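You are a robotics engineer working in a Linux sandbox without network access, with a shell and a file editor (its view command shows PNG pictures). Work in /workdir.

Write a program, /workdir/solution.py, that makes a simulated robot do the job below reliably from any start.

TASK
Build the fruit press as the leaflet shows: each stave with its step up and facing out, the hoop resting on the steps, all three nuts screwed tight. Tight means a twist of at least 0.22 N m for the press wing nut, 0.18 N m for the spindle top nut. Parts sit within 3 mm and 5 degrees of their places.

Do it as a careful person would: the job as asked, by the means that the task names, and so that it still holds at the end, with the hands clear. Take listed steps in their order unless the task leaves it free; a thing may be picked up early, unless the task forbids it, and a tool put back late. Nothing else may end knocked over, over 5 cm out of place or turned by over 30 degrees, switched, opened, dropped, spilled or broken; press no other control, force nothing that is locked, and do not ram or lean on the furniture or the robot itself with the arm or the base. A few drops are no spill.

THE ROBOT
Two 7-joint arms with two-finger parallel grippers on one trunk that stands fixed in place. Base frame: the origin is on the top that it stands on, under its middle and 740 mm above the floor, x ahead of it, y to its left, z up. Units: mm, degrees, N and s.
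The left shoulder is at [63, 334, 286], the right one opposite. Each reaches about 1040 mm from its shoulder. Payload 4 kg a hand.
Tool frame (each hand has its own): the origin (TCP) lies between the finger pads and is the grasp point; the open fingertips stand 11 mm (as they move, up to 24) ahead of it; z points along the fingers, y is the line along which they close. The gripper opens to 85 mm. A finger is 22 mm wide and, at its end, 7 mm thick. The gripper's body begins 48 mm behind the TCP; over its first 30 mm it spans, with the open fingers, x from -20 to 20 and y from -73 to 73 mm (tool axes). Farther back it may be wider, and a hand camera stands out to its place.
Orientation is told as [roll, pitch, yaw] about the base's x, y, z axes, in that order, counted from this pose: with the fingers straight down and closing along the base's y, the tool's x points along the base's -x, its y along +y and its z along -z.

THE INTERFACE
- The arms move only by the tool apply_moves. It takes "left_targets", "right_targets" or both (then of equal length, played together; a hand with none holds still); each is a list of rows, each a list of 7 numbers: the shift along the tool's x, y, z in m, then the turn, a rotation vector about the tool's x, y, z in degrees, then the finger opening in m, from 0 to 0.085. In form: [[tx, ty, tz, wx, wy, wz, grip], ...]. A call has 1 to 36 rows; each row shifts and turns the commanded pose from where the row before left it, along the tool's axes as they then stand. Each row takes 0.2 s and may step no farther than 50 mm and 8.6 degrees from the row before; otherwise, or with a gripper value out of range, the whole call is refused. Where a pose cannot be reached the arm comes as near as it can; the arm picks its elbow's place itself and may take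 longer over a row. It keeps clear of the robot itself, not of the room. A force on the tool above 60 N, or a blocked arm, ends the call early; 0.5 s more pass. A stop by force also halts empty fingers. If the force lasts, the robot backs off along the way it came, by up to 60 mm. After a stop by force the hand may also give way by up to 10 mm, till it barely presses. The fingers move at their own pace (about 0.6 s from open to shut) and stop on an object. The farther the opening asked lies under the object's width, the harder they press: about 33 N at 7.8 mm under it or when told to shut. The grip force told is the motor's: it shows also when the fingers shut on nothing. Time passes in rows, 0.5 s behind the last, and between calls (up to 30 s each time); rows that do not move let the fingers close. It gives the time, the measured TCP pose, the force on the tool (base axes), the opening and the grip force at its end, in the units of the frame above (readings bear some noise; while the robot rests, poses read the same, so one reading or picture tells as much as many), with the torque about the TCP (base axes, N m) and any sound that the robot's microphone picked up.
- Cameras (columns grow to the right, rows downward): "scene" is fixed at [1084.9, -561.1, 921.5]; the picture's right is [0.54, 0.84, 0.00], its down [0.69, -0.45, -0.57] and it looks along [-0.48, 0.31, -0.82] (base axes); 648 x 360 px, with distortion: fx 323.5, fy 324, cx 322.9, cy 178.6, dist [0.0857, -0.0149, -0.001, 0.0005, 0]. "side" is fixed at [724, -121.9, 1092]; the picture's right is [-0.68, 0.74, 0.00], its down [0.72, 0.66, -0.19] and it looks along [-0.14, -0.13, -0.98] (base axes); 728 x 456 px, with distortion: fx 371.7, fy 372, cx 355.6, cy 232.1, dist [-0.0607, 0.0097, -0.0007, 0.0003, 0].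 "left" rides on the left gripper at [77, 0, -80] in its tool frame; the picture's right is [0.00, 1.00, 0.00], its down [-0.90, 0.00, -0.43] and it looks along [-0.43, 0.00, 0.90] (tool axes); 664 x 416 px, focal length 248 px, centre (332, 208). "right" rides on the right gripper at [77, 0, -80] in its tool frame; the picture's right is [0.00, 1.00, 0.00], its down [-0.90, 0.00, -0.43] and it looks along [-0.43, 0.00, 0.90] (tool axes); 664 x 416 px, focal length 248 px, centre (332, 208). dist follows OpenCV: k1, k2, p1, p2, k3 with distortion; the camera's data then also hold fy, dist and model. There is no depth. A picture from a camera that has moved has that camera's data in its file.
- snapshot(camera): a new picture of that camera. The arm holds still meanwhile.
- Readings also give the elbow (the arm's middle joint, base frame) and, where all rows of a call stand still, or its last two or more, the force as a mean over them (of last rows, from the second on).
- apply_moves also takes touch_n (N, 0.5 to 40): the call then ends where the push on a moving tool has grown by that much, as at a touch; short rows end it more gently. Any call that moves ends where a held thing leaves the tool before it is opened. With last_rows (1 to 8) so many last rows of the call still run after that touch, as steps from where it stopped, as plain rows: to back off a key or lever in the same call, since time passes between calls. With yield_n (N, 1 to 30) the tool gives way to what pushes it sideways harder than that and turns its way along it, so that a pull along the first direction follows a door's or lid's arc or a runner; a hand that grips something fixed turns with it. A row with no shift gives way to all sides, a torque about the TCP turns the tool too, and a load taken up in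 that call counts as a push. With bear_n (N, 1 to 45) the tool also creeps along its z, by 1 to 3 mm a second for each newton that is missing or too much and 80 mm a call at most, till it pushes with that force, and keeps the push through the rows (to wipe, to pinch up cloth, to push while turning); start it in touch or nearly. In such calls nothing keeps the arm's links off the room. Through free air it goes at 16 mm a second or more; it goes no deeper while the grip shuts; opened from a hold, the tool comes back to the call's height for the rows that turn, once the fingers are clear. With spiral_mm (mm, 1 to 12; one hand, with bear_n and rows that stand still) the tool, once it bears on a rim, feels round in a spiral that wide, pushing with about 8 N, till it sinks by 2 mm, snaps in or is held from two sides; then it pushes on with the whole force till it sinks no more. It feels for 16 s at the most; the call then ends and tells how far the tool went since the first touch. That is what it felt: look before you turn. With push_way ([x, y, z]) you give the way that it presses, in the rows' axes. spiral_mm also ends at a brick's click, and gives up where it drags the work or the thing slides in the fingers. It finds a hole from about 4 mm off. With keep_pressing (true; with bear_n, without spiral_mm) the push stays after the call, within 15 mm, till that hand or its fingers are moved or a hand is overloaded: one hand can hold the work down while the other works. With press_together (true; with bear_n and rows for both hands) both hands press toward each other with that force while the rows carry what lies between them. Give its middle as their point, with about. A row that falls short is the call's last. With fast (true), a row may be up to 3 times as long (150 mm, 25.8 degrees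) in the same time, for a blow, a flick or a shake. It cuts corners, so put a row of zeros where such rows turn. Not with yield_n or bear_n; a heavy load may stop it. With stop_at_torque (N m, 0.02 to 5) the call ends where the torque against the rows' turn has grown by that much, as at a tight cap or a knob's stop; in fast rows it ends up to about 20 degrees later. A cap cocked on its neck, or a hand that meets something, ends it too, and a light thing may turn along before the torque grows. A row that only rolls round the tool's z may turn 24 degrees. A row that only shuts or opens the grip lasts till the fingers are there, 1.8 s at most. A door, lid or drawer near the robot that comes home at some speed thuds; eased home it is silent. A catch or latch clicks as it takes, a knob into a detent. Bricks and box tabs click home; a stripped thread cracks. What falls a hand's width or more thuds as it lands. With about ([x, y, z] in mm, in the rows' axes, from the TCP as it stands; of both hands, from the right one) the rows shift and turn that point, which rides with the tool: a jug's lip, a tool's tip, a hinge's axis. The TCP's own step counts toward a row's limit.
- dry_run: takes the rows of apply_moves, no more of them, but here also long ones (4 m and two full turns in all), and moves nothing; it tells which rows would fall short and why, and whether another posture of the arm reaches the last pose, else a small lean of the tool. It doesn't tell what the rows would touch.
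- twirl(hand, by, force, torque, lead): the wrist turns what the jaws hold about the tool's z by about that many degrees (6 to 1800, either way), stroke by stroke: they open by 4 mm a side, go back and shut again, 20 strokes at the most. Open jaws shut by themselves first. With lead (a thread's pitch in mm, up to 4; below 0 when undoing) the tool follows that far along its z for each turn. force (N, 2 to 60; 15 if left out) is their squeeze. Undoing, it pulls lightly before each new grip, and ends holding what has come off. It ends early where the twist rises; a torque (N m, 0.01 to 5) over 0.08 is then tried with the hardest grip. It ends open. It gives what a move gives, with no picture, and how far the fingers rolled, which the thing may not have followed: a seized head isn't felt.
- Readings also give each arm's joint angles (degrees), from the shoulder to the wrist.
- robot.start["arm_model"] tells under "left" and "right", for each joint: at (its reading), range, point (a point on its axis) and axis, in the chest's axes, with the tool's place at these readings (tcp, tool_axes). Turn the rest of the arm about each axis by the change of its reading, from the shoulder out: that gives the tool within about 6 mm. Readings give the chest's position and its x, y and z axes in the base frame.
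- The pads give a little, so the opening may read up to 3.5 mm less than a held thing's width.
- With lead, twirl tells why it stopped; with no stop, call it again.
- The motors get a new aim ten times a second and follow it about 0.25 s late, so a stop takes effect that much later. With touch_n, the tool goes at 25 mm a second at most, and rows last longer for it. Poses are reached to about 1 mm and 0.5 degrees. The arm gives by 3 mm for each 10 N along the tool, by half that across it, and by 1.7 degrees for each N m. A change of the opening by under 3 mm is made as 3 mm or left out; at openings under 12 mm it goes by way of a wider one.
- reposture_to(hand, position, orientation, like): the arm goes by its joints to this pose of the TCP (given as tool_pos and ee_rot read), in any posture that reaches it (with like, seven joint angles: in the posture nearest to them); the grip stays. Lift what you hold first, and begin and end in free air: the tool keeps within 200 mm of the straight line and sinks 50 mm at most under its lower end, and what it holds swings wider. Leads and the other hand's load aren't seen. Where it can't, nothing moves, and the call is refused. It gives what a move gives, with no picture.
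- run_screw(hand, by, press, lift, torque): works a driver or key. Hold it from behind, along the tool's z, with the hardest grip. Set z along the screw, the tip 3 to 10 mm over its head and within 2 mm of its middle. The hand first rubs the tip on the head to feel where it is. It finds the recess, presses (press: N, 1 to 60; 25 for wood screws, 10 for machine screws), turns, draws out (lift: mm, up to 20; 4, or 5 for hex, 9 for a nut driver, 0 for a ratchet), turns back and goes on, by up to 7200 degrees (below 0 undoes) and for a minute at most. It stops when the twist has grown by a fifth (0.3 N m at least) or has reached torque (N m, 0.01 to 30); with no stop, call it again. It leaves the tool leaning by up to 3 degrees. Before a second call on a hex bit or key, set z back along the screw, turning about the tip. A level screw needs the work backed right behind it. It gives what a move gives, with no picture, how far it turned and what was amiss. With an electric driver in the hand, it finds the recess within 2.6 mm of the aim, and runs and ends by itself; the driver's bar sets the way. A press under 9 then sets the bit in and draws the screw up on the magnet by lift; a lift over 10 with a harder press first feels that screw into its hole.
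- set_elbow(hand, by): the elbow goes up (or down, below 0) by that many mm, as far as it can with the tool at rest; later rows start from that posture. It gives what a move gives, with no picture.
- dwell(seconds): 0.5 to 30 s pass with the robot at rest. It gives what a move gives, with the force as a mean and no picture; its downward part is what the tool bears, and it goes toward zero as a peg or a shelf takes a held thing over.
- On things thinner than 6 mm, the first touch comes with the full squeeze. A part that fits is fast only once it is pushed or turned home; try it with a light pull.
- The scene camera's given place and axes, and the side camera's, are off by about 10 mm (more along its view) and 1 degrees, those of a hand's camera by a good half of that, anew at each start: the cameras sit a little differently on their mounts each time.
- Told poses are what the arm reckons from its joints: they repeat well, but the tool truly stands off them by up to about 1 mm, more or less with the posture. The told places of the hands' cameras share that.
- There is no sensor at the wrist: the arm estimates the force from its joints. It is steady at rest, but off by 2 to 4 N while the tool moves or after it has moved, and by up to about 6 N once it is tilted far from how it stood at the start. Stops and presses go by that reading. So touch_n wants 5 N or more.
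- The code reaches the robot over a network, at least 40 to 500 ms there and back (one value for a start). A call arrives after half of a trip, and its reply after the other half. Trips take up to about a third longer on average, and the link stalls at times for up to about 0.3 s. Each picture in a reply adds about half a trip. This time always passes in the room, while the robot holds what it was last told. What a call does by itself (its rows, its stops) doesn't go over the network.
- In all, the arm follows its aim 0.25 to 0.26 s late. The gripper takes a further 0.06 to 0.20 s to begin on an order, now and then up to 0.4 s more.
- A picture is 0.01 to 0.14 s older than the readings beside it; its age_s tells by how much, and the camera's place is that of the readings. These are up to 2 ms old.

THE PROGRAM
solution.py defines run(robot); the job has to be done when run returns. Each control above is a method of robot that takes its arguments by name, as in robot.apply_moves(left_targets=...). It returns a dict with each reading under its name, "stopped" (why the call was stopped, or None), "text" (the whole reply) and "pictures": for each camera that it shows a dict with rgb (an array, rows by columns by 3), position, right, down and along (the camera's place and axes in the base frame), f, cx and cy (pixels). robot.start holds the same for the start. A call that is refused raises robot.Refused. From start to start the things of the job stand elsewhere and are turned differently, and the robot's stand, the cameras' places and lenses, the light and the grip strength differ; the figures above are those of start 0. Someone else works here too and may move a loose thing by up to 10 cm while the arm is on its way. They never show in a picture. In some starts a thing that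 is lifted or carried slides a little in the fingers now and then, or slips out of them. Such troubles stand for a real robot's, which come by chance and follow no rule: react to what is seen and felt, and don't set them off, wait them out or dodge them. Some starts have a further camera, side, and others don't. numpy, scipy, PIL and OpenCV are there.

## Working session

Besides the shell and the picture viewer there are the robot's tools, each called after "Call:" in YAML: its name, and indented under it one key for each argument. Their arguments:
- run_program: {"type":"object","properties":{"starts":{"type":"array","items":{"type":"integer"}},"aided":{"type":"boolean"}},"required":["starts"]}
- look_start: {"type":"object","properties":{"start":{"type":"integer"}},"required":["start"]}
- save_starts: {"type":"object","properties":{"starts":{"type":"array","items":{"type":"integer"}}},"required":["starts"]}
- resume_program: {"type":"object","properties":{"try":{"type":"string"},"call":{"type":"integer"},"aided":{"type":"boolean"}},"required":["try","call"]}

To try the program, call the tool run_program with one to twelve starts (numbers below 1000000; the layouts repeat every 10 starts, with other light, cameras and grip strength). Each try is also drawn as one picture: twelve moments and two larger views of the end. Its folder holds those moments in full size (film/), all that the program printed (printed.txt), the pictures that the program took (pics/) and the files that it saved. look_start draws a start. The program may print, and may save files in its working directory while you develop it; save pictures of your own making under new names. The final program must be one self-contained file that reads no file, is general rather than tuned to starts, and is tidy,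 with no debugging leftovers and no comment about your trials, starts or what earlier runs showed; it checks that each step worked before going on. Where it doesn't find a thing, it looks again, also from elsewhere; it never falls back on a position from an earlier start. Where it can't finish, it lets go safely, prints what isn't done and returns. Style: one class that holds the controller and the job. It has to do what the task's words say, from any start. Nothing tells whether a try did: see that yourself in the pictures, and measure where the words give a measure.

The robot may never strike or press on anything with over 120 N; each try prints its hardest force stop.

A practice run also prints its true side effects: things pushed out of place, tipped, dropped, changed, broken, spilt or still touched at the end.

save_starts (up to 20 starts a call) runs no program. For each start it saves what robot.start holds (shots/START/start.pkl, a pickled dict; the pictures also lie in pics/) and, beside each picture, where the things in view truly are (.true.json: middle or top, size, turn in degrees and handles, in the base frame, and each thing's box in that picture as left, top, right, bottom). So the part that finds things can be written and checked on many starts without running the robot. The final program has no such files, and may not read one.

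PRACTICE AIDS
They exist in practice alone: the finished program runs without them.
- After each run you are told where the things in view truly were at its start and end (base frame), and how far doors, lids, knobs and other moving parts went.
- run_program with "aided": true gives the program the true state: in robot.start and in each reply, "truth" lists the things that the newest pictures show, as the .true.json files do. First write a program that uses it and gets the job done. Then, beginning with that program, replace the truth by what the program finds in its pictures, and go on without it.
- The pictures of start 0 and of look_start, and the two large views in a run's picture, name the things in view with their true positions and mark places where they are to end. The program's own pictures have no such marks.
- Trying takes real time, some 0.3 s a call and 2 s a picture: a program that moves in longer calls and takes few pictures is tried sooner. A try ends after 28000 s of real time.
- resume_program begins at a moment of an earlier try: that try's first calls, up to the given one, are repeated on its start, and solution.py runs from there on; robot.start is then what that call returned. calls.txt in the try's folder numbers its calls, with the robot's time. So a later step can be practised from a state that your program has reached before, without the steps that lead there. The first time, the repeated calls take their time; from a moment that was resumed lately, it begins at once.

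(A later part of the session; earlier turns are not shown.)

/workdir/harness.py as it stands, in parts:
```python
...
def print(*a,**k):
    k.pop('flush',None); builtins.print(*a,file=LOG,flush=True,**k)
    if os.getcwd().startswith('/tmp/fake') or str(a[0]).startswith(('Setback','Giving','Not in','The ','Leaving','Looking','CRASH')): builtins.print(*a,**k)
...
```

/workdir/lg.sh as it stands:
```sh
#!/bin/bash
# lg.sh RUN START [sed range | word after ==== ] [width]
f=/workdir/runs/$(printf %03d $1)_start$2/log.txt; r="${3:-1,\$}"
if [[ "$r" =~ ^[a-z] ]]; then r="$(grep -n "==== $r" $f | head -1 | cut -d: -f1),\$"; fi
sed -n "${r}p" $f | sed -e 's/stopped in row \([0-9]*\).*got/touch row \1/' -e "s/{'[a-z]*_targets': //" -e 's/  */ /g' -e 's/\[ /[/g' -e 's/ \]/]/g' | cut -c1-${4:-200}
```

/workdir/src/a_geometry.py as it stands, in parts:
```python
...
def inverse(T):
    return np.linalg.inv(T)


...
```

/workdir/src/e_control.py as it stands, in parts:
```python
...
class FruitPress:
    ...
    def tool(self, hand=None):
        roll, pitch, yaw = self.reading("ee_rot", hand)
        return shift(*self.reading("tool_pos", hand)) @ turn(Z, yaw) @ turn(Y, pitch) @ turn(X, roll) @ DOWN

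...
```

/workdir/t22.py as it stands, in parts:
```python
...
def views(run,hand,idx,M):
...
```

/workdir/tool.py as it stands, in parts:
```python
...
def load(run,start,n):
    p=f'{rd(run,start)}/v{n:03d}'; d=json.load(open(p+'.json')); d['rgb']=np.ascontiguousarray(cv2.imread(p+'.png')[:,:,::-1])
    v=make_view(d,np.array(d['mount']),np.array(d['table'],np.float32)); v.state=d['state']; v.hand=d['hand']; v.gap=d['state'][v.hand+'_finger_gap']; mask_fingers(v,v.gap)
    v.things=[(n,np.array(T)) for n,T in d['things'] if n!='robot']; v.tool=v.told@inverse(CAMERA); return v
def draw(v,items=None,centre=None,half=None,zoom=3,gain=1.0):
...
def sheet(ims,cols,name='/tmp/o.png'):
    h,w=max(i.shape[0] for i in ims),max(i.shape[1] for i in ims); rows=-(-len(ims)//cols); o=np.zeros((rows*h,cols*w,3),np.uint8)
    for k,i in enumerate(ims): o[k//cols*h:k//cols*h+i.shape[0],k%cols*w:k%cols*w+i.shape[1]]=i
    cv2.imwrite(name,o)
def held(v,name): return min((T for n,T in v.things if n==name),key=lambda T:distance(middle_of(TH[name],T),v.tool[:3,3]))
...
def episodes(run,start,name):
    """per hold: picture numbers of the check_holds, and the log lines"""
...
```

```bash
cd /workdir; grep -n "====" runs/020_start39/log.txt; n=$(grep -n "==== stave" runs/020_start39/log.txt | sed -n 3p | cut -d: -f1); ./lg.sh 20 39 "$n,$((n+110))" 200 | grep -v "snap \| match "
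```

```text
75:==== ring: call 22, t46.3, real 120 s, cpu 48 s, 199 MB
117:==== stave: call 47, t132.9, real 206 s, cpu 65 s, 199 MB
152:==== stave: call 65, t165.8, real 239 s, cpu 68 s, 199 MB
184:==== stave: call 80, t191.0, real 269 s, cpu 70 s, 199 MB
577:==== end 644.8 real 908 cpu 268
==== stave: call 80, t191.0, real 269 s, cpu 70 s, 199 MB
PLAN stave left final True score 2.3 w12 grip [-0.3, 0.0, 82.5] rpy [0.0, -8.0, 0.0] tilt 8->8 to [320.8, 109.3, 30.0] rpy [0.0, 0.0, -63.7] 0.9s
#81 t198.5 l fetch.travel 29 at [210.4 -57.5 145.2] [0.1 -7.8 45.5] F [1. 1.6 0.6] Tz 0.02 gap 24.0 0.0 J [75 28 2 103 7 53 57]
 refit rack 0.36 n819 by [-0.2, 0.4, 0.0] [0.0, 0.0, -0.2]
 refit stave 0.57 n98 by [0.5, 1.2, -0.0] [0.4, 0.1, 0.5]
 facing margin 0.06
#83 t201.4 l fetch.grasp 4 10 at [211. -56. 90.4] [0.5 -8.1 45.9] F [-0.2 0.6 0.1] Tz -0.1 gap 24.0 0.1 J [75 34 2 106 8 45 55]
#84 t202.4 l squeeze.set_fingers 1 at [211.1 -56.1 90.6] [0.4 -8.1 45.9] F [0. 0.5 0.4] Tz -0.1 gap 12.2 31.1 J [75 34 2 106 8 45 55]
#85 t203.3 l advance.fetch 2 at [210.8 -56.1 120.7] [0.5 -8.1 45.9] F [-1.3 0.2 1.3] Tz -0.17 gap 12.2 30.8 J [74 30 1 104 8 50 55]
 check_hold stave 0.64 n57 by [2.4, 1.7, -0.1] [1.3, -1.8, 0.2]
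#87 t211.4 l fit_in.travel 36 at [317.6 104.1 313.] [1.6 -5.2 -72.1] F [0.7 0.3 -0.6] Tz 0.05 gap 12.2 30.7 J [68 1 29 105 -2 69 -146]
#88 t212.8 l fit_in.travel 4 at [320.9 109.5 222.5] [0.5 -5.9 -64.1] F [0.3 2.1 1.] Tz -0.15 gap 12.2 31.0 J [71 7 37 118 -9 52 -145]
 check_hold stave 0.56 n65 by [1.0, -0.6, -0.0] [-0.5, -0.6, -0.1]
 refit base 0.50 n1178 by [-0.1, -0.5, 0.0] [0.0, 0.0, -0.4]
 align stave 0.71 n259 by [-0.2, 0.7, 0.0] [0.0, 0.0, 0.2]
#90 t214.8 l advance.fit_in 6 at [320.7 109.6 138.] [0.1 -5.1 -64.] F [0.4 1.8 0.5] Tz -0.02 gap 12.2 30.5 J [64 18 33 125 -20 37 -133]
 check_hold stave 0.56 n63 by [0.8, -2.1, 0.1] [-1.3, -0.3, -0.2]
 slid? 0.66 in tool [-1.1, -0.0, 6.0] [0.1, -0.5, -0.1]
 refit base 0.45 n950 by [0.4, -0.5, 0.0] [0.0, 0.0, 0.2]
 align stave 0.65 n232 by [0.0, 0.5, 0.0] [0.0, 0.0, -0.0]
#92 t216.7 l lower.lower 1 at [320.9 110.2 138.6] [0.2 -4.6 -64.1] F [0.5 1.2 0.5] Tz -0.08 gap 12.2 31.0 J [65 18 33 125 -20 38 -134]
#93 t218.2 l lower.lower 2 12 at [321.3 110.6 132.] [0.2 -4.6 -64.1] F [-0.6 1.7 1.3] Tz -0.06 gap 12.2 30.9 J [64 19 32 126 -21 36 -133] 
 >> ["touch row 2"]
#94 t218.9 l lower.lower 1 at [320.3 110.6 134.9] [0.2 -4.6 -64.1] F [-0.2 2.6 0.3] Tz -0.07 gap 12.2 30.9 J [64 18 33 126 -20 37 -133]
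#95 t220.3 l lower.lower 2 12 at [322.2 111.1 132.8] [0.1 -4.9 -64.1] F [-0.1 1.1 0.7] Tz -0.09 gap 12.2 30.8 J [64 18 32 126 -21 36 -132] 
 >> ["touch row 2"]
#96 t221.1 l lower.lower 1 at [321.8 111.6 134.9] [0. -4.8 -64.1] F [-0.4 0.9 0.2] Tz -0.1 gap 12.2 30.8 J [64 18 33 126 -20 37 -133]
#97 t222.4 l lower.lower 2 12 at [323.2 111.9 132.3] [0.1 -4.8 -64.1] F [-1. 1. 1.6] Tz -0.05 gap 12.2 31.4 J [63 18 32 126 -21 36 -132] 
 >> ["touch row 2"]
#98 t223.2 l lower.lower 1 at [322.7 112.1 134.6] [0. -4.8 -64.1] F [-0.3 1.2 0.4] Tz -0.03 gap 12.2 30.4 J [64 18 33 126 -21 37 -132]
#99 t224.6 l lower.lower 2 12 at [321. 111.4 131.7] [0.1 -4.9 -64.1] F [-1.1 0.5 0.3] Tz 0.09 gap 12.2 30.5 J [64 18 32 126 -21 36 -132] 
 >> ["touch row 2"]
#100 t225.4 l lower.lower 1 at [320.8 112.4 134.1] [0. -4.8 -64.1] F [-1.7 1.1 -0.2] Tz -0.01 gap 12.2 30.9 J [64 18 33 126 -21 36 -132]
#101 t226.8 l lower.lower 2 12 at [321.1 109.8 131.1] [0.1 -4.8 -64.1] F [-1.2 0.9 -0.7] Tz -0.17 gap 12.2 30.7 J [64 19 32 126 -21 36 -132] 
 >> ["touch row 2"]
#102 t227.7 l lower.lower 1 at [320.8 110.5 134.3] [0. -4.8 -64.1] F [-0.4 1.6 -0.6] Tz -0.24 gap 12.2 30.4 J [64 18 33 126 -21 36 -133]
#103 t229.0 l lower.lower 2 12 at [322.5 110.4 132.1] [0. -4.9 -64.] F [-0.3 1.1 0.4] Tz -0.15 gap 12.2 30.6 J [64 18 32 126 -21 36 -132] 
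 >> ["touch row 2"]
#104 t229.8 l lower.lower 1 at [322.3 110.5 134.5] [0. -4.8 -64.1] F [0.1 1.5 -0.5] Tz -0.09 gap 12.2 31.3 J [64 18 33 125 -21 37 -132]
#105 t231.1 l lower.lower 2 12 at [322.3 113.9 132.2] [0. -4.9 -64.] F [0.5 0.9 0.5] Tz -0.19 gap 12.2 30.8 J [63 18 32 126 -21 36 -132] 
 >> ["touch row 2"]
#106 t232.0 l lower.lower 1 at [321.1 113.6 134.] [0. -4.8 -64.1] F [0.6 1.1 -1.] Tz -0.14 gap 12.2 30.7 J [64 18 33 126 -21 36 -132]
#107 t233.3 l lower.lower 2 12 at [320.2 112.8 130.7] [0. -4.9 -64.1] F [0.1 0.9 -0.3] Tz -0.16 gap 12.2 30.8 J [64 18 32 126 -21 36 -132] 
 >> ["touch row 2"]
#108 t234.1 l lower.lower 1 at [320.2 113.3 133.3] [0.1 -4.8 -64.1] F [0.6 0.9 -0.6] Tz -0.14 gap 12.2 30.7 J [64 18 33 126 -21 36 -132]
#109 t235.4 l lower.lower 2 12 at [319. 110.9 130.7] [0. -4.9 -64.] F [0.5 -0.1 -1.2] Tz 0.06 gap 12.2 31.0 J [64 18 32 126 -21 36 -132] 
 >> ["touch row 2"]
#110 t236.2 l lower.lower 1 at [319.1 111.2 132.9] [0.1 -4.8 -64.1] F [0.7 0.1 -2.] Tz 0.03 gap 12.2 31.0 J [64 18 32 126 -21 36 -133]
#111 t237.6 l lower.lower 2 12 at [319.8 109.1 130.1] [0. -4.9 -64.1] F [0.6 0.9 -1.2] Tz 0.07 gap 12.2 31.1 J [64 19 32 126 -21 36 -132] 
 >> ["touch row 2"]
#112 t239.1 l lower.lower 1 at [320. 108.3 132.3] [0. -4.8 -64.] F [0.4 0.5 -1.2] Tz 0.14 gap 12.2 30.9 J [64 18 32 126 -21 36 -133]
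#113 t240.4 l lower.lower 2 12 at [322. 107.6 129.6] [0. -4.9 -64.1] F [-0.8 0.7 0.] Tz 0.06 gap 12.2 30.4 J [64 19 32 126 -22 36 -132] 
 >> ["touch row 2"]
#114 t241.2 l lower.lower 1 at [322.4 108. 131.8] [0.1 -4.8 -64.1] F [-0.2 0.9 0.] Tz 0.03 gap 12.2 30.9 J [64 19 32 125 -21 36 -132]
#115 t242.5 l lower.lower 2 12 at [323.7 108. 131.] [-0.1 -5. -64.] F [-0.2 1.1 0.8] Tz -0.01 gap 12.2 30.2 J [63 19 32 125 -22 36 -132] 
 >> ["touch row 2"]
#116 t243.2 l lower.lower 1 at [323.8 108.1 133.7] [0. -4.5 -64.1] F [-0.3 0.8 -0.5] Tz -0.05 gap 12.2 31.3 J [64 19 33 125 -21 37 -133]
#117 t244.5 l lower.lower 2 12 at [324.6 110.3 131.1] [0. -4.5 -64.] F [-0.8 0.2 0.1] Tz -0.18 gap 12.2 30.8 J [63 19 32 125 -21 37 -132] 
 >> ["touch row 2"]
#118 t245.3 l lower.lower 1 at [324.4 110.4 133.3] [0. -4.5 -64.1] F [-0.5 -0.1 -0.7] Tz -0.16 gap 12.2 30.6 J [64 19 33 125 -21 37 -132]
#119 t246.6 l lower.lower 2 12 at [323.9 112.3 130.9] [-0.3 -4.5 -63.9] F [-1.1 0.4 -0.2] Tz -0.06 gap 12.2 30.3 J [63 19 32 125 -21 37 -132] 
 >> ["touch row 2"]
#120 t247.3 l lower.lower 1 at [323.3 112.5 133.1] [0.3 -4.6 -64.] F [-0.9 0. -0.8] Tz -0.19 gap 12.2 30.7 J [64 18 33 126 -20 36 -133]
LOWERED stave False calls 29 [3.2, 2.6, 14.4] [0.1, -0.1, 0.0]
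#121 t249.5 l advance.fit_in 8 at [323.4 112.4 229.6] [0.3 -4.6 -64.] F [-1. 1.2 0.2] Tz -0.2 gap 12.2 31.0 J [70 7 37 116 -8 54 -146]
#122 t250.2 l fit_in.travel 1 at [320.7 109.7 228.8] [0.3 -4.6 -63.9] F [-0.8 2. 0.6] Tz -0.15 gap 12.2 30.3 J [71 7 36 116 -8 54 -146]
 check_hold stave 0.68 n70 by [-3.1, 6.8, 0.2] [4.1, 1.7, -0.3]
 slid? 0.73 in tool [8.1, 0.3, -2.3] [-0.2, 4.7, 0.3]
 refit base 0.51 n1168 by [0.2, -1.0, 0.0] [0.0, 0.0, -0.3]
 align stave 0.72 n244 by [-0.3, 0.8, 0.0] [0.0, 0.0, 0.1]
#124 t252.3 l advance.fit_in 6 at [320.6 109.5 143.1] [-0.1 -9. -64.] F [0.6 0.8 -0.1] Tz -0.11 gap 12.2 31.2 J [62 15 32 128 -23 34 -129]
 check_hold stave 0.66 n68 by [-0.3, 0.3, 0.0] [0.3, 0.3, -0.1]
 refit base 0.49 n975 by [-0.0, -0.4, 0.0] [0.0, 0.0, 0.2]
 align stave 0.66 n233 by [-0.0, 0.4, 0.0] [0.0, 0.0, 0.1]
#126 t253.4 l lower.lower 1 at [320.8 109.2 139.] [-0.3 -9.5 -63.4] F [0.5 1.4 -0.2] Tz -0.04 gap 12.2 30.8 J [61 15 31 129 -25 32 -128]
#127 t254.9 l lower.lower 2 12 at [321.4 108.1 129.1] [-0.3 -9.5 -63.5] F [0. 0.9 0.4] Tz -0.24 gap 12.2 31.2 J [60 17 30 130 -27 30 -126] 
 >> ["touch row 2"]
#128 t255.7 l lower.lower 1 at [321.2 109. 131.3] [-0.3 -9.5 -63.4] F [0.3 0.7 0.3] Tz -0.27 gap 12.2 30.6 J [60 16 30 129 -26 31 -126]
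#129 t257.1 l lower.lower 2 12 at [322. 106.6 128.7] [-0.2 -9.5 -63.5] F [0.3 1.6 1.] Tz -0.14 gap 12.2 31.0 J [60 17 30 129 -27 30 -126] 
 >> ["touch row 2"]
#130 t257.8 l lower.lower 1 at [321.1 107.5 131.1] [-0.3 -9.5 -63.4] F [0.1 1.5 0.8] Tz -0.12 gap 12.2 30.9 J [60 16 30 129 -27 31 -126]
#131 t259.2 l lower.lower 2 12 at [322.3 107.8 128.6] [-0.3 -9.5 -63.5] F [-0.2 0.4 1.9] Tz -0.08 gap 12.2 31.1 J [60 17 30 129 -27 30 -125] 
 >> ["touch row 2"]
#132 t259.9 l lower.lower 1 at [322.1 108.6 131.6] [-0.3 -9.5 -63.4] F [-0.7 0.4 1.1] Tz -0.12 gap 12.2 31.7 J [60 16 30 129 -27 31 -126]
#133 t261.3 l lower.lower 2 12 at [321.1 107.9 128.] [-0.2 -9.5 -63.5] F [-0.4 0. -0.5] Tz -0.1 gap 12.2 30.3 J [60 17 30 130 -27 30 -126] 
 >> ["touch row 2"]
#134 t262.1 l lower.lower 1 at [320.2 108. 130.9] [-0.3 -9.5 -63.4] F [-0.4 -0.3 0.] Tz -0.09 gap 12.2 30.8 J [61 16 30 130 -27 31 -126]
#135 t263.5 l lower.lower 2 12 at [321.3 106.5 127.8] [0. -9.6 -63.6] F [0.8 0.2 0.9] Tz -0.11 gap 12.2 30.8 J [60 17 30 130 -27 30 -126] 
 >> ["touch row 2"]
#136 t264.2 l lower.lower 1 at [320.6 106.5 129.9] [-0.1 -9.5 -63.5] F [0.5 0.5 -0.6] Tz -0.09 gap 12.2 31.1 J [61 17 30 130 -27 30 -126]
#137 t265.6 l lower.lower 2 12 at [322.1 106.1 127.] [-0.1 -9.6 -63.6] F [-0.8 0.8 -0.1] Tz 0.01 gap 12.2 30.7 J [60 17 29 130 -28 30 -126] 
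 >> ["touch row 2"]
#138 t266.3 l lower.lower 1 at [322.2 106.6 129.8] [-0.1 -9.6 -63.5] F [-0.7 0.7 -0.3] Tz -0.15 gap 12.2 30.2 J [61 17 30 129 -27 30 -126]
#139 t267.7 l lower.lower 2 12 at [321.4 109.6 127.6] [-0.1 -9.5 -63.6] F [0.4 -0.3 0.3] Tz -0.01 gap 12.2 30.5 J [60 17 30 130 -28 30 -125] 
 >> ["touch row 2"]
#140 t268.4 l lower.lower 1 at [321.3 110.1 130.] [-0.1 -9.6 -63.5] F [0.8 0.3 0.1] Tz -0.05 gap 12.2 30.9 J [60 16 30 130 -27 30 -126]
#141 t269.7 l lower.lower 2 12 at [319.8 108.8 127.3] [-0.1 -9.6 -63.6] F [-0.4 1.2 0.] Tz -0.11 gap 12.2 30.8 J [60 17 30 130 -27 30 -126] 
 >> ["touch row 2"]
#142 t270.5 l lower.lower 1 at [320. 108.9 130.3] [-0.1 -9.6 -63.5] F [-0.2 1.2 0.1] Tz -0.18 gap 12.2 31.0 J [61 16 30 130 -27 30 -126]
#143 t271.8 l lower.lower 2 12 at [319.6 107.1 126.8] [0.1 -9.6 -63.6] F [0.9 2.5 2.1] Tz -0.14 gap 12.2 30.1 J [61 17 30 130 -27 30 -126] 
 >> ["touch row 2"]
#144 t272.6 l lower.lower 1 at [318.3 107.1 129.] [-0.1 -9.6 -63.5] F [0.4 1.7 1.1] Tz -0.05 gap 12.2 30.2 J [61 17 30 130 -27 30 -126]
#145 t274.0 l lower.lower 2 12 at [320.3 105.4 126.3] [-0.1 -9.6 -63.6] F [1. 0.8 0.3] Tz -0.06 gap 12.2 30.5 J [60 17 29 130 -28 30 -126] 
 >> ["touch row 2"]
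#146 t274.7 l lower.lower 1 at [318.9 105.4 128.4] [-0.1 -9.6 -63.5] F [0.8 0.3 0.2] Tz -0.01 gap 12.2 31.2 J [61 17 30 130 -27 30 -126]
```

```bash
cd /workdir; export OMP_NUM_THREADS=1 PYTHONPATH=/workdir; cat > /tmp/a.py <<'E'
from tool import *
e=episodes(20,39,'stave')[2]; print(e.views)
v0=load(20,39,e.views[0]); H=inverse(v0.tool)@held(v0,'stave')
ims=[]
for n in e.views[:4]:
    v=load(20,39,n)
    ims.append(draw(v,[(TH['stave'].shape,v.tool@H)],(332,240),(55,130),4,1.3))
sheet(ims,4)
E
python /tmp/a.py
```

```text
Traceback (most recent call last):
  File "/tmp/a.py", line 1, in <module>
    from tool import *
  File "/workdir/tool.py", line 2, in <module>
    import sys, json, os, types, numpy as np, cv2, glob
ModuleNotFoundError: No module named 'cv2'
```

View /tmp/o.png

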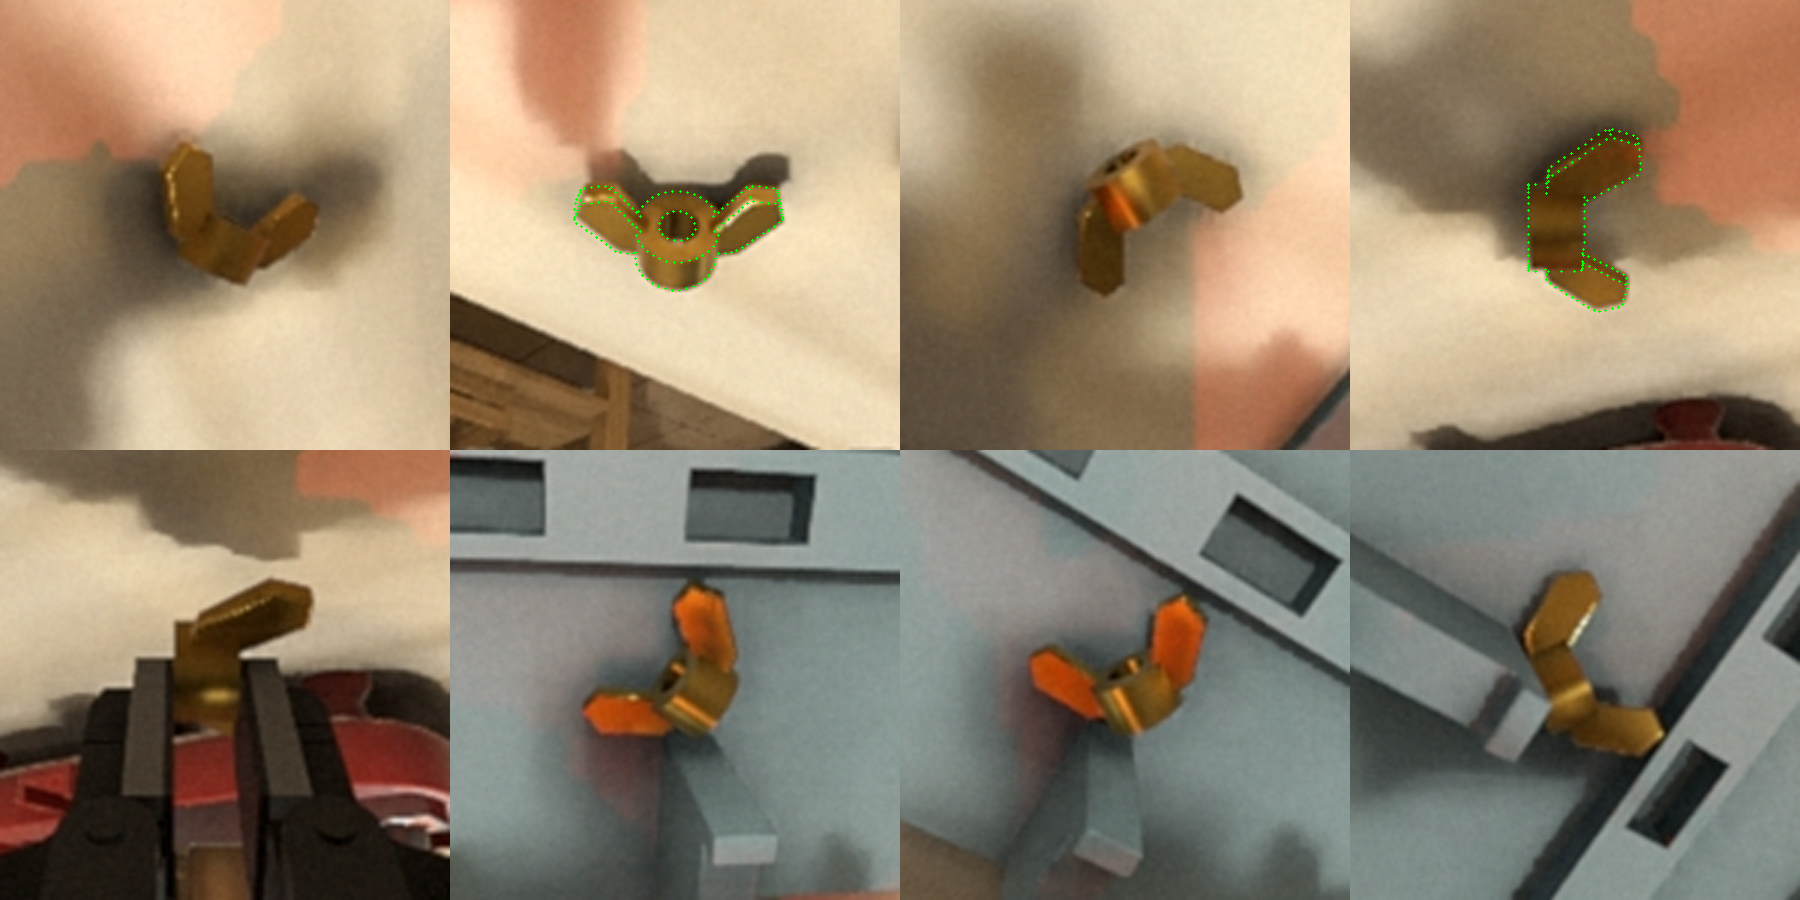

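```bash
cd /workdir; echo $PYTHONPATH; export OMP_NUM_THREADS=1; python /tmp/a.py
```

```text
[26, 27, 28, 29, 30, 31, 32, 33]
```

View /tmp/o.png

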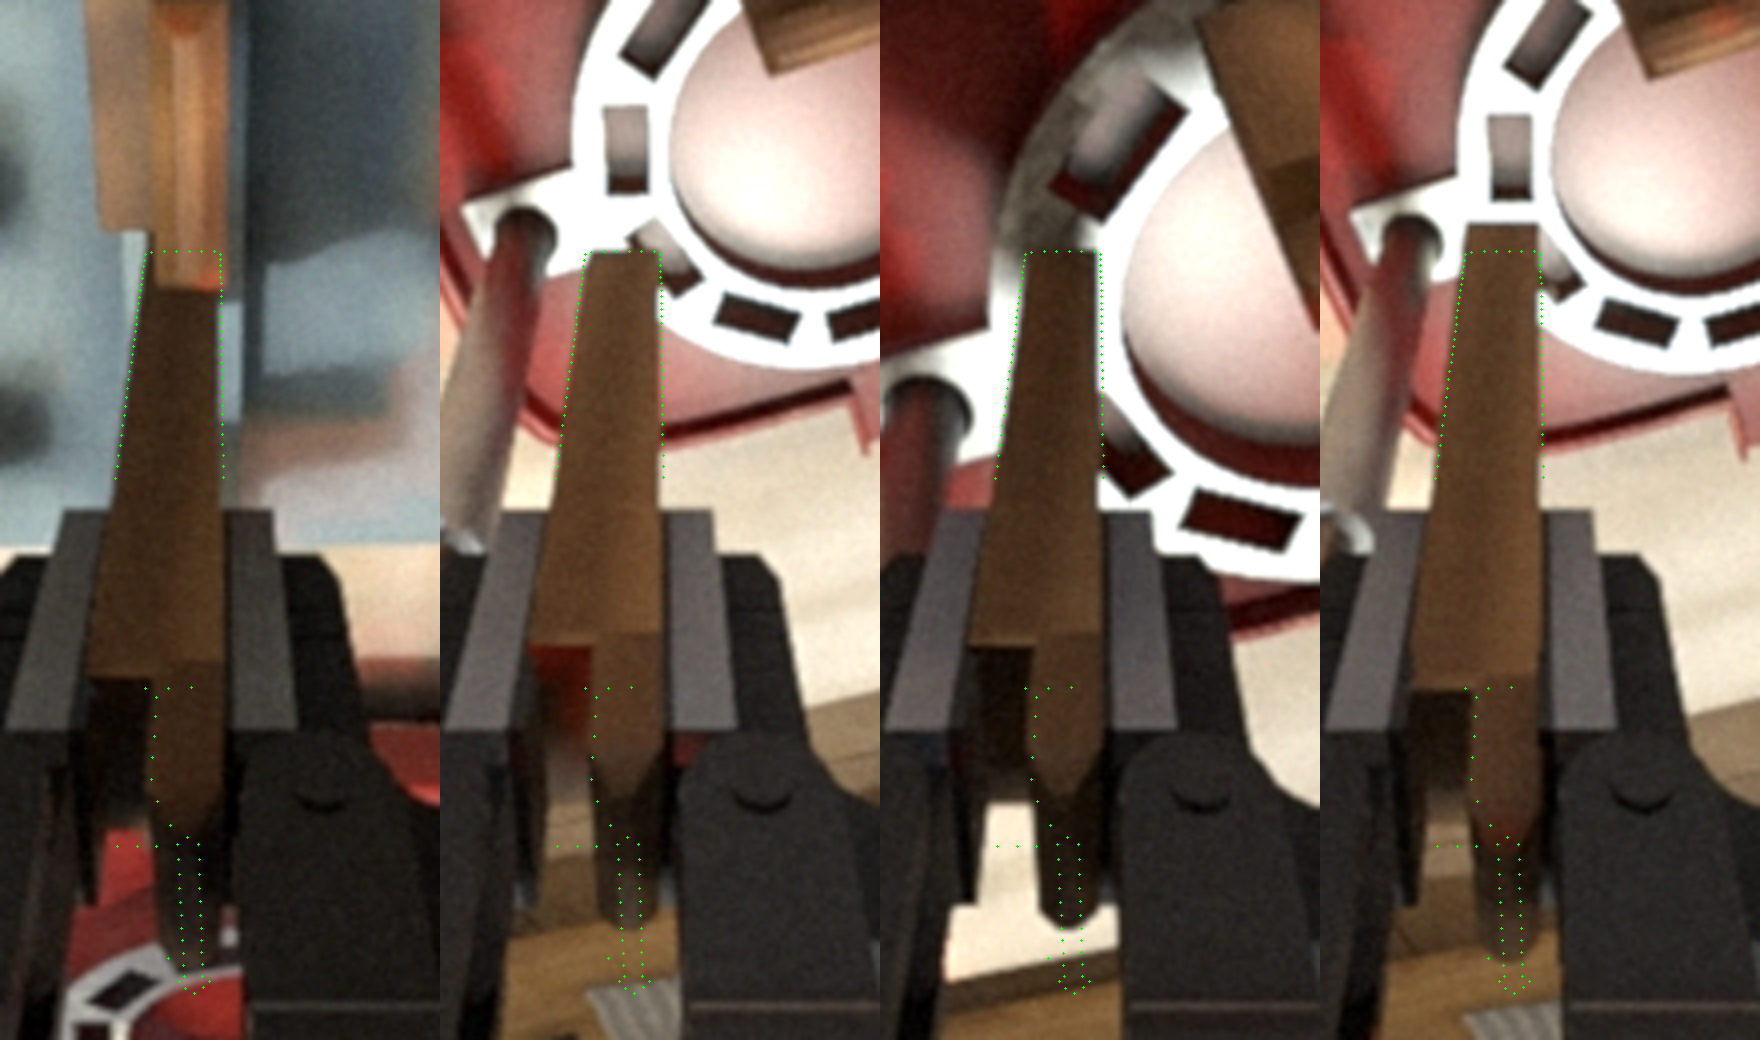

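```bash
cd /workdir; grep -n "EXAMINED stave\|snap" runs/020_start39/log.txt | grep -B2 EXAMINED | cut -c1-140 | head -40; ./lg.sh 20 39 '330,577' 170 | grep "Setback\|>>\|PLAN\|LOWERED\|set_down\|recover" | grep -v "touch row" | head -40
```

```text
380:#201 snap v034
382:#203 snap v035
386:EXAMINED stave True [192.8, -71.5, 27.2] rpy [-1.9, -41.7, -131.0]
--
418:#220 snap v040
420:#222 snap v041
427:EXAMINED stave True [452.3, -116.5, 137.5] rpy [-170.9, 0.8, -135.2]
428:EXAMINED stave True [452.3, -116.5, 137.5] rpy [-170.9, 0.8, -135.2]
431:#224 snap v042
434:#226 snap v043
442:EXAMINED stave True [433.5, -162.1, 127.3] rpy [-174.0, -50.1, 40.2]
--
507:#250 snap v053
509:#252 snap v054
517:EXAMINED stave True [111.5, -487.7, 75.6] rpy [-90.5, 18.3, 44.7]
518:EXAMINED stave True [111.5, -487.7, 75.6] rpy [-90.5, 18.3, 44.7]
--
538:#264 snap v057
542:#268 snap v058
550:EXAMINED stave False None
551:EXAMINED stave False None
LOWERED stave False calls 29 [3.3, -0.3, 8.0] [-0.3, 0.1, -0.2]
Setback with the stave: it does not go into its place.
#190 t322.6 l recover.rise 2 at [319.8 118.4 254.9] [-0.4 -26.2 -64.] F [-0.1 0.3 0.] Tz -0.21 gap 12.2 31.1 J [21 -6 -2 129 -28 40 -120]
#191 t323.9 l set_down.travel 1 at [320.2 117.5 254.6] [-0.4 -26.2 -63.9] F [0.1 0.6 -0.1] Tz -0.19 gap 12.2 31.2 J [21 -6 -2 129 -28 40 -120]
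#192 t325.3 l set_down.travel 1 at [320.2 117.5 254.7] [-0.4 -26.2 -63.9] F [0.1 0.6 -0.1] Tz -0.2 gap 12.2 31.2 J [21 -6 -2 129 -28 40 -120]
#193 t333.3 l set_down.travel 36 at [204. -62.4 345.4] [0.3 -26.2 45.4] F [-0.4 0.3 0.] Tz -0.1 gap 12.2 30.9 J [60 32 -44 71 36 107 35]
#194 t335.0 l set_down.travel 6 at [204.3 -62.6 122.5] [0.2 -26.2 45.5] F [0.1 1.1 1.1] Tz -0.18 gap 12.2 31.2 J [62 45 -38 93 43 78 19]
#196 t337.2 l recover.set_down 2 6 at [204.9 -62.5 92.3] [1.3 -26.8 45.1] F [-0.5 1.4 3.5] Tz -0.34 gap 12.2 30.8 J [62 49 -36 93 44 76 18]
PLAN stave left final False score -8.1 w12 grip [13.8, 0.0, 79.8] rpy [0.0, 45.0, 0.0] tilt 4->45 to [465.8, -29.8, 0.0] rpy [0.0, 0.0, 30.0] 1.8s
#211 t369.6 l set_down.travel 35 at [487.8 -19.2 141.2] [-1.2 59.9 28.9] F [0.9 0.2 0.7] Tz 0.12 gap 6.1 29.8 J [5 81 -55 38 1 103 114] 
 >> ['the left upper arm leant on something, up to 69 N', 'heard: thud', 'stopped in row 35 (left hand): the arm was blocked (upper arm on something outside); the command
Setback with the stave: the hand was stopped on its way.
 >> ['the left upper arm leant on something, up to 54 N']
 >> ['the left upper arm leant on something, up to 49 N']
 >> ['the left upper arm leant on something, up to 27 N']
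Setback with the stave: no grip brings it to its place.
 >> ['the left upper arm leant on something, up to 25 N']
PLAN stave left final False score -10.5 w12 grip [16.9, 0.0, 75.7] rpy [0.0, -60.0, 180.0] tilt 70->60 to [465.8, -29.8, 0.0] rpy [0.0, 0.0, 60.0] 1.7s
 >> ['the left upper arm leant on something, up to 25 N']
 >> ['the left upper arm leant on something, up to 24 N']
Setback with the stave: it is not where it was seen.
Setback with the stave: no grip brings it to its place.
Setback with the stave: found no clear way for the hand.
Setback with the stave: found no clear way for the hand.
Setback with the stave: found no clear way for the hand.
Setback with the stave: found no clear way for the hand.
Setback with the stave: found no clear way for the hand.
Setback with the stave: found no clear way for the hand.
Setback with the stave: found no clear way for the hand.
```

```bash
cd /workdir; grep -A12 WORLD runs/020_start39/log.txt | head -6; ls runs/020_start39 | grep -v "^v\|^at"; ls runs/020_start39/film; ls runs/*.png | tail -5; ./lg.sh 20 39 '400,416' 250
```

```text
WORLD 
   base [366.7, 130.1, 0.0] rpy [0.0, 0.0, 44.3] 
   rack [198.9, -117.9, 0.0] rpy [0.0, 0.0, 45.5] 
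   mat [612.7, 285.2, 0.0] rpy [0.0, 0.0, 44.7] 
   leaflet [466.0, 403.1, 0.0] rpy [0.0, 0.0, 43.5] 
   ring [552.7, 331.4, 8.0] rpy [0.0, 0.0, 44.9] 
calls.txt
film
film.png
log.txt
pics
printed.txt
solution.py
00_0s.png
01_29s.png
02_46s.png
03_111s.png
04_142s.png
05_184s.png
06_223s.png
07_278s.png
08_333s.png
09_443s.png
10_539s.png
11_645s.png
 >> ['the left upper arm leant on something, up to 69 N', 'heard: thud', 'stopped in row 35 (left hand): the arm was blocked (upper arm on something outside); the commanded pose is now the measured one']
Setback with the stave: the hand was stopped on its way.
#212 t370.8 l let_go.set_fingers 1 at [488.5 -20. 144.8] [-1.7 59.6 28.3] F [1.1 0. 0.8] Tz 0.11 gap 24.0 0.1 J [5 80 -55 38 2 103 114] 
 >> ['the left upper arm leant on something, up to 54 N']
#213 t371.7 l let_go.rise 2 at [487.5 -19.9 172.7] [-1.4 59.7 28.6] F [1.5 -0.2 -0.4] Tz -0.19 gap 24.0 0.0 J [5 78 -56 38 0 105 112] 
 >> ['the left upper arm leant on something, up to 49 N']
#214 t373.8 l peek.travel 5 at [522.2 -15.7 170.8] [7.6 23.3 32.5] F [-0.1 0.7 0.2] Tz 0.07 gap 24.0 0.1 J [16 63 -44 41 18 98 105] 
 >> ['the left upper arm leant on something, up to 27 N']
#215 t375.1 l travel.set_fingers 1 at [522.5 -15.8 170.3] [7.6 23.2 32.5] F [0.2 1.2 -0.1] Tz 0.11 gap 85.1 0.2 J [16 64 -44 41 18 98 105]
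#216 snap v038
#217 t377.2 l peek.travel 5 at [469.5 -69.3 177.4] [14.9 -13.5 36.1] F [-0.7 1.4 0.7] Tz -0.28 gap 85.1 0.0 J [41 56 -29 49 34 97 79]
#218 snap v039
 examine stave 0.14 n253 by [-1.6, 0.6, -0.9] [1.1, 2.3, -0.8]
 match stave near [469, -30, 59] 48t 0.30 n294 [436.3, -58.6, 66.1] rpy [-90.3, -80.0, -61.2] 0.4s
 match stave near [469, -30, 59] 736t 0.26 n277 [446.2, -52.7, 76.9] rpy [-120.8, -46.3, -32.3] 2.4s
 match stave near [501, -11, 55] 48t 0.30 n276 [452.8, -37.6, 42.7] rpy [-125.7, 87.0, -96.4] 0.5s
 match stave near [501, -11, 55] 736t 0.38 n226 [486.1, -21.8, 88.1] rpy [-176.7, -44.0, 28.8] 4.2sls: cannot access 'runs/*.png': No such file or directory
```

```bash
cd /workdir; python -c "
import cv2,numpy as np
a=[cv2.imread('runs/020_start39/film/'+n) for n in ('00_0s.png','09_443s.png')]
print(a[0].shape); cv2.imwrite('/tmp/o.png',np.hstack(a))"
```

```text
(400, 640, 3)
```

View /tmp/o.png

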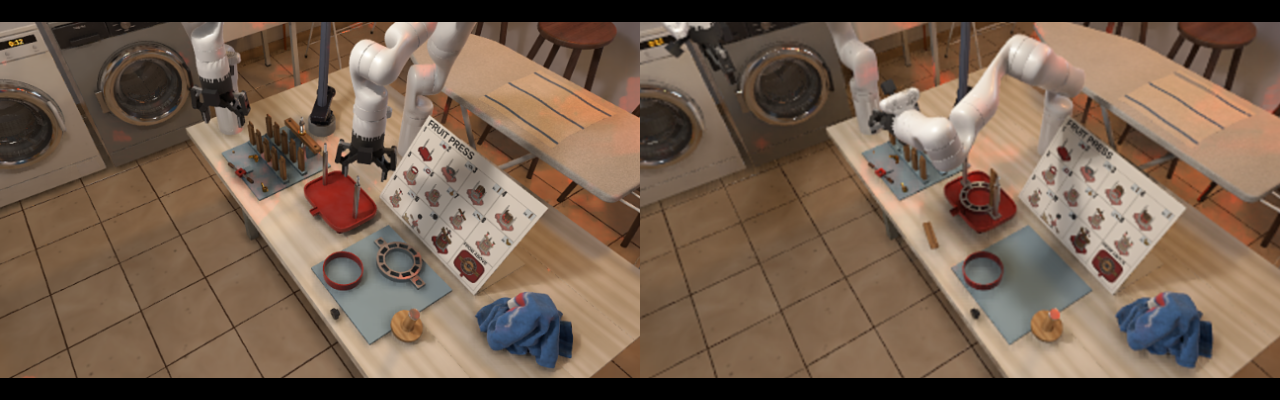

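```bash
cd /workdir; export OMP_NUM_THREADS=1; cat > /tmp/a.py <<'E'
from tool import *
ims=[]
for n in (34,35,36,37,38,39,40,42,55):
    v=load(20,39,n); ims.append(draw(v,[],zoom=1))
sheet(ims,3)
E
python /tmp/a.py
```

```text
(no output)
```

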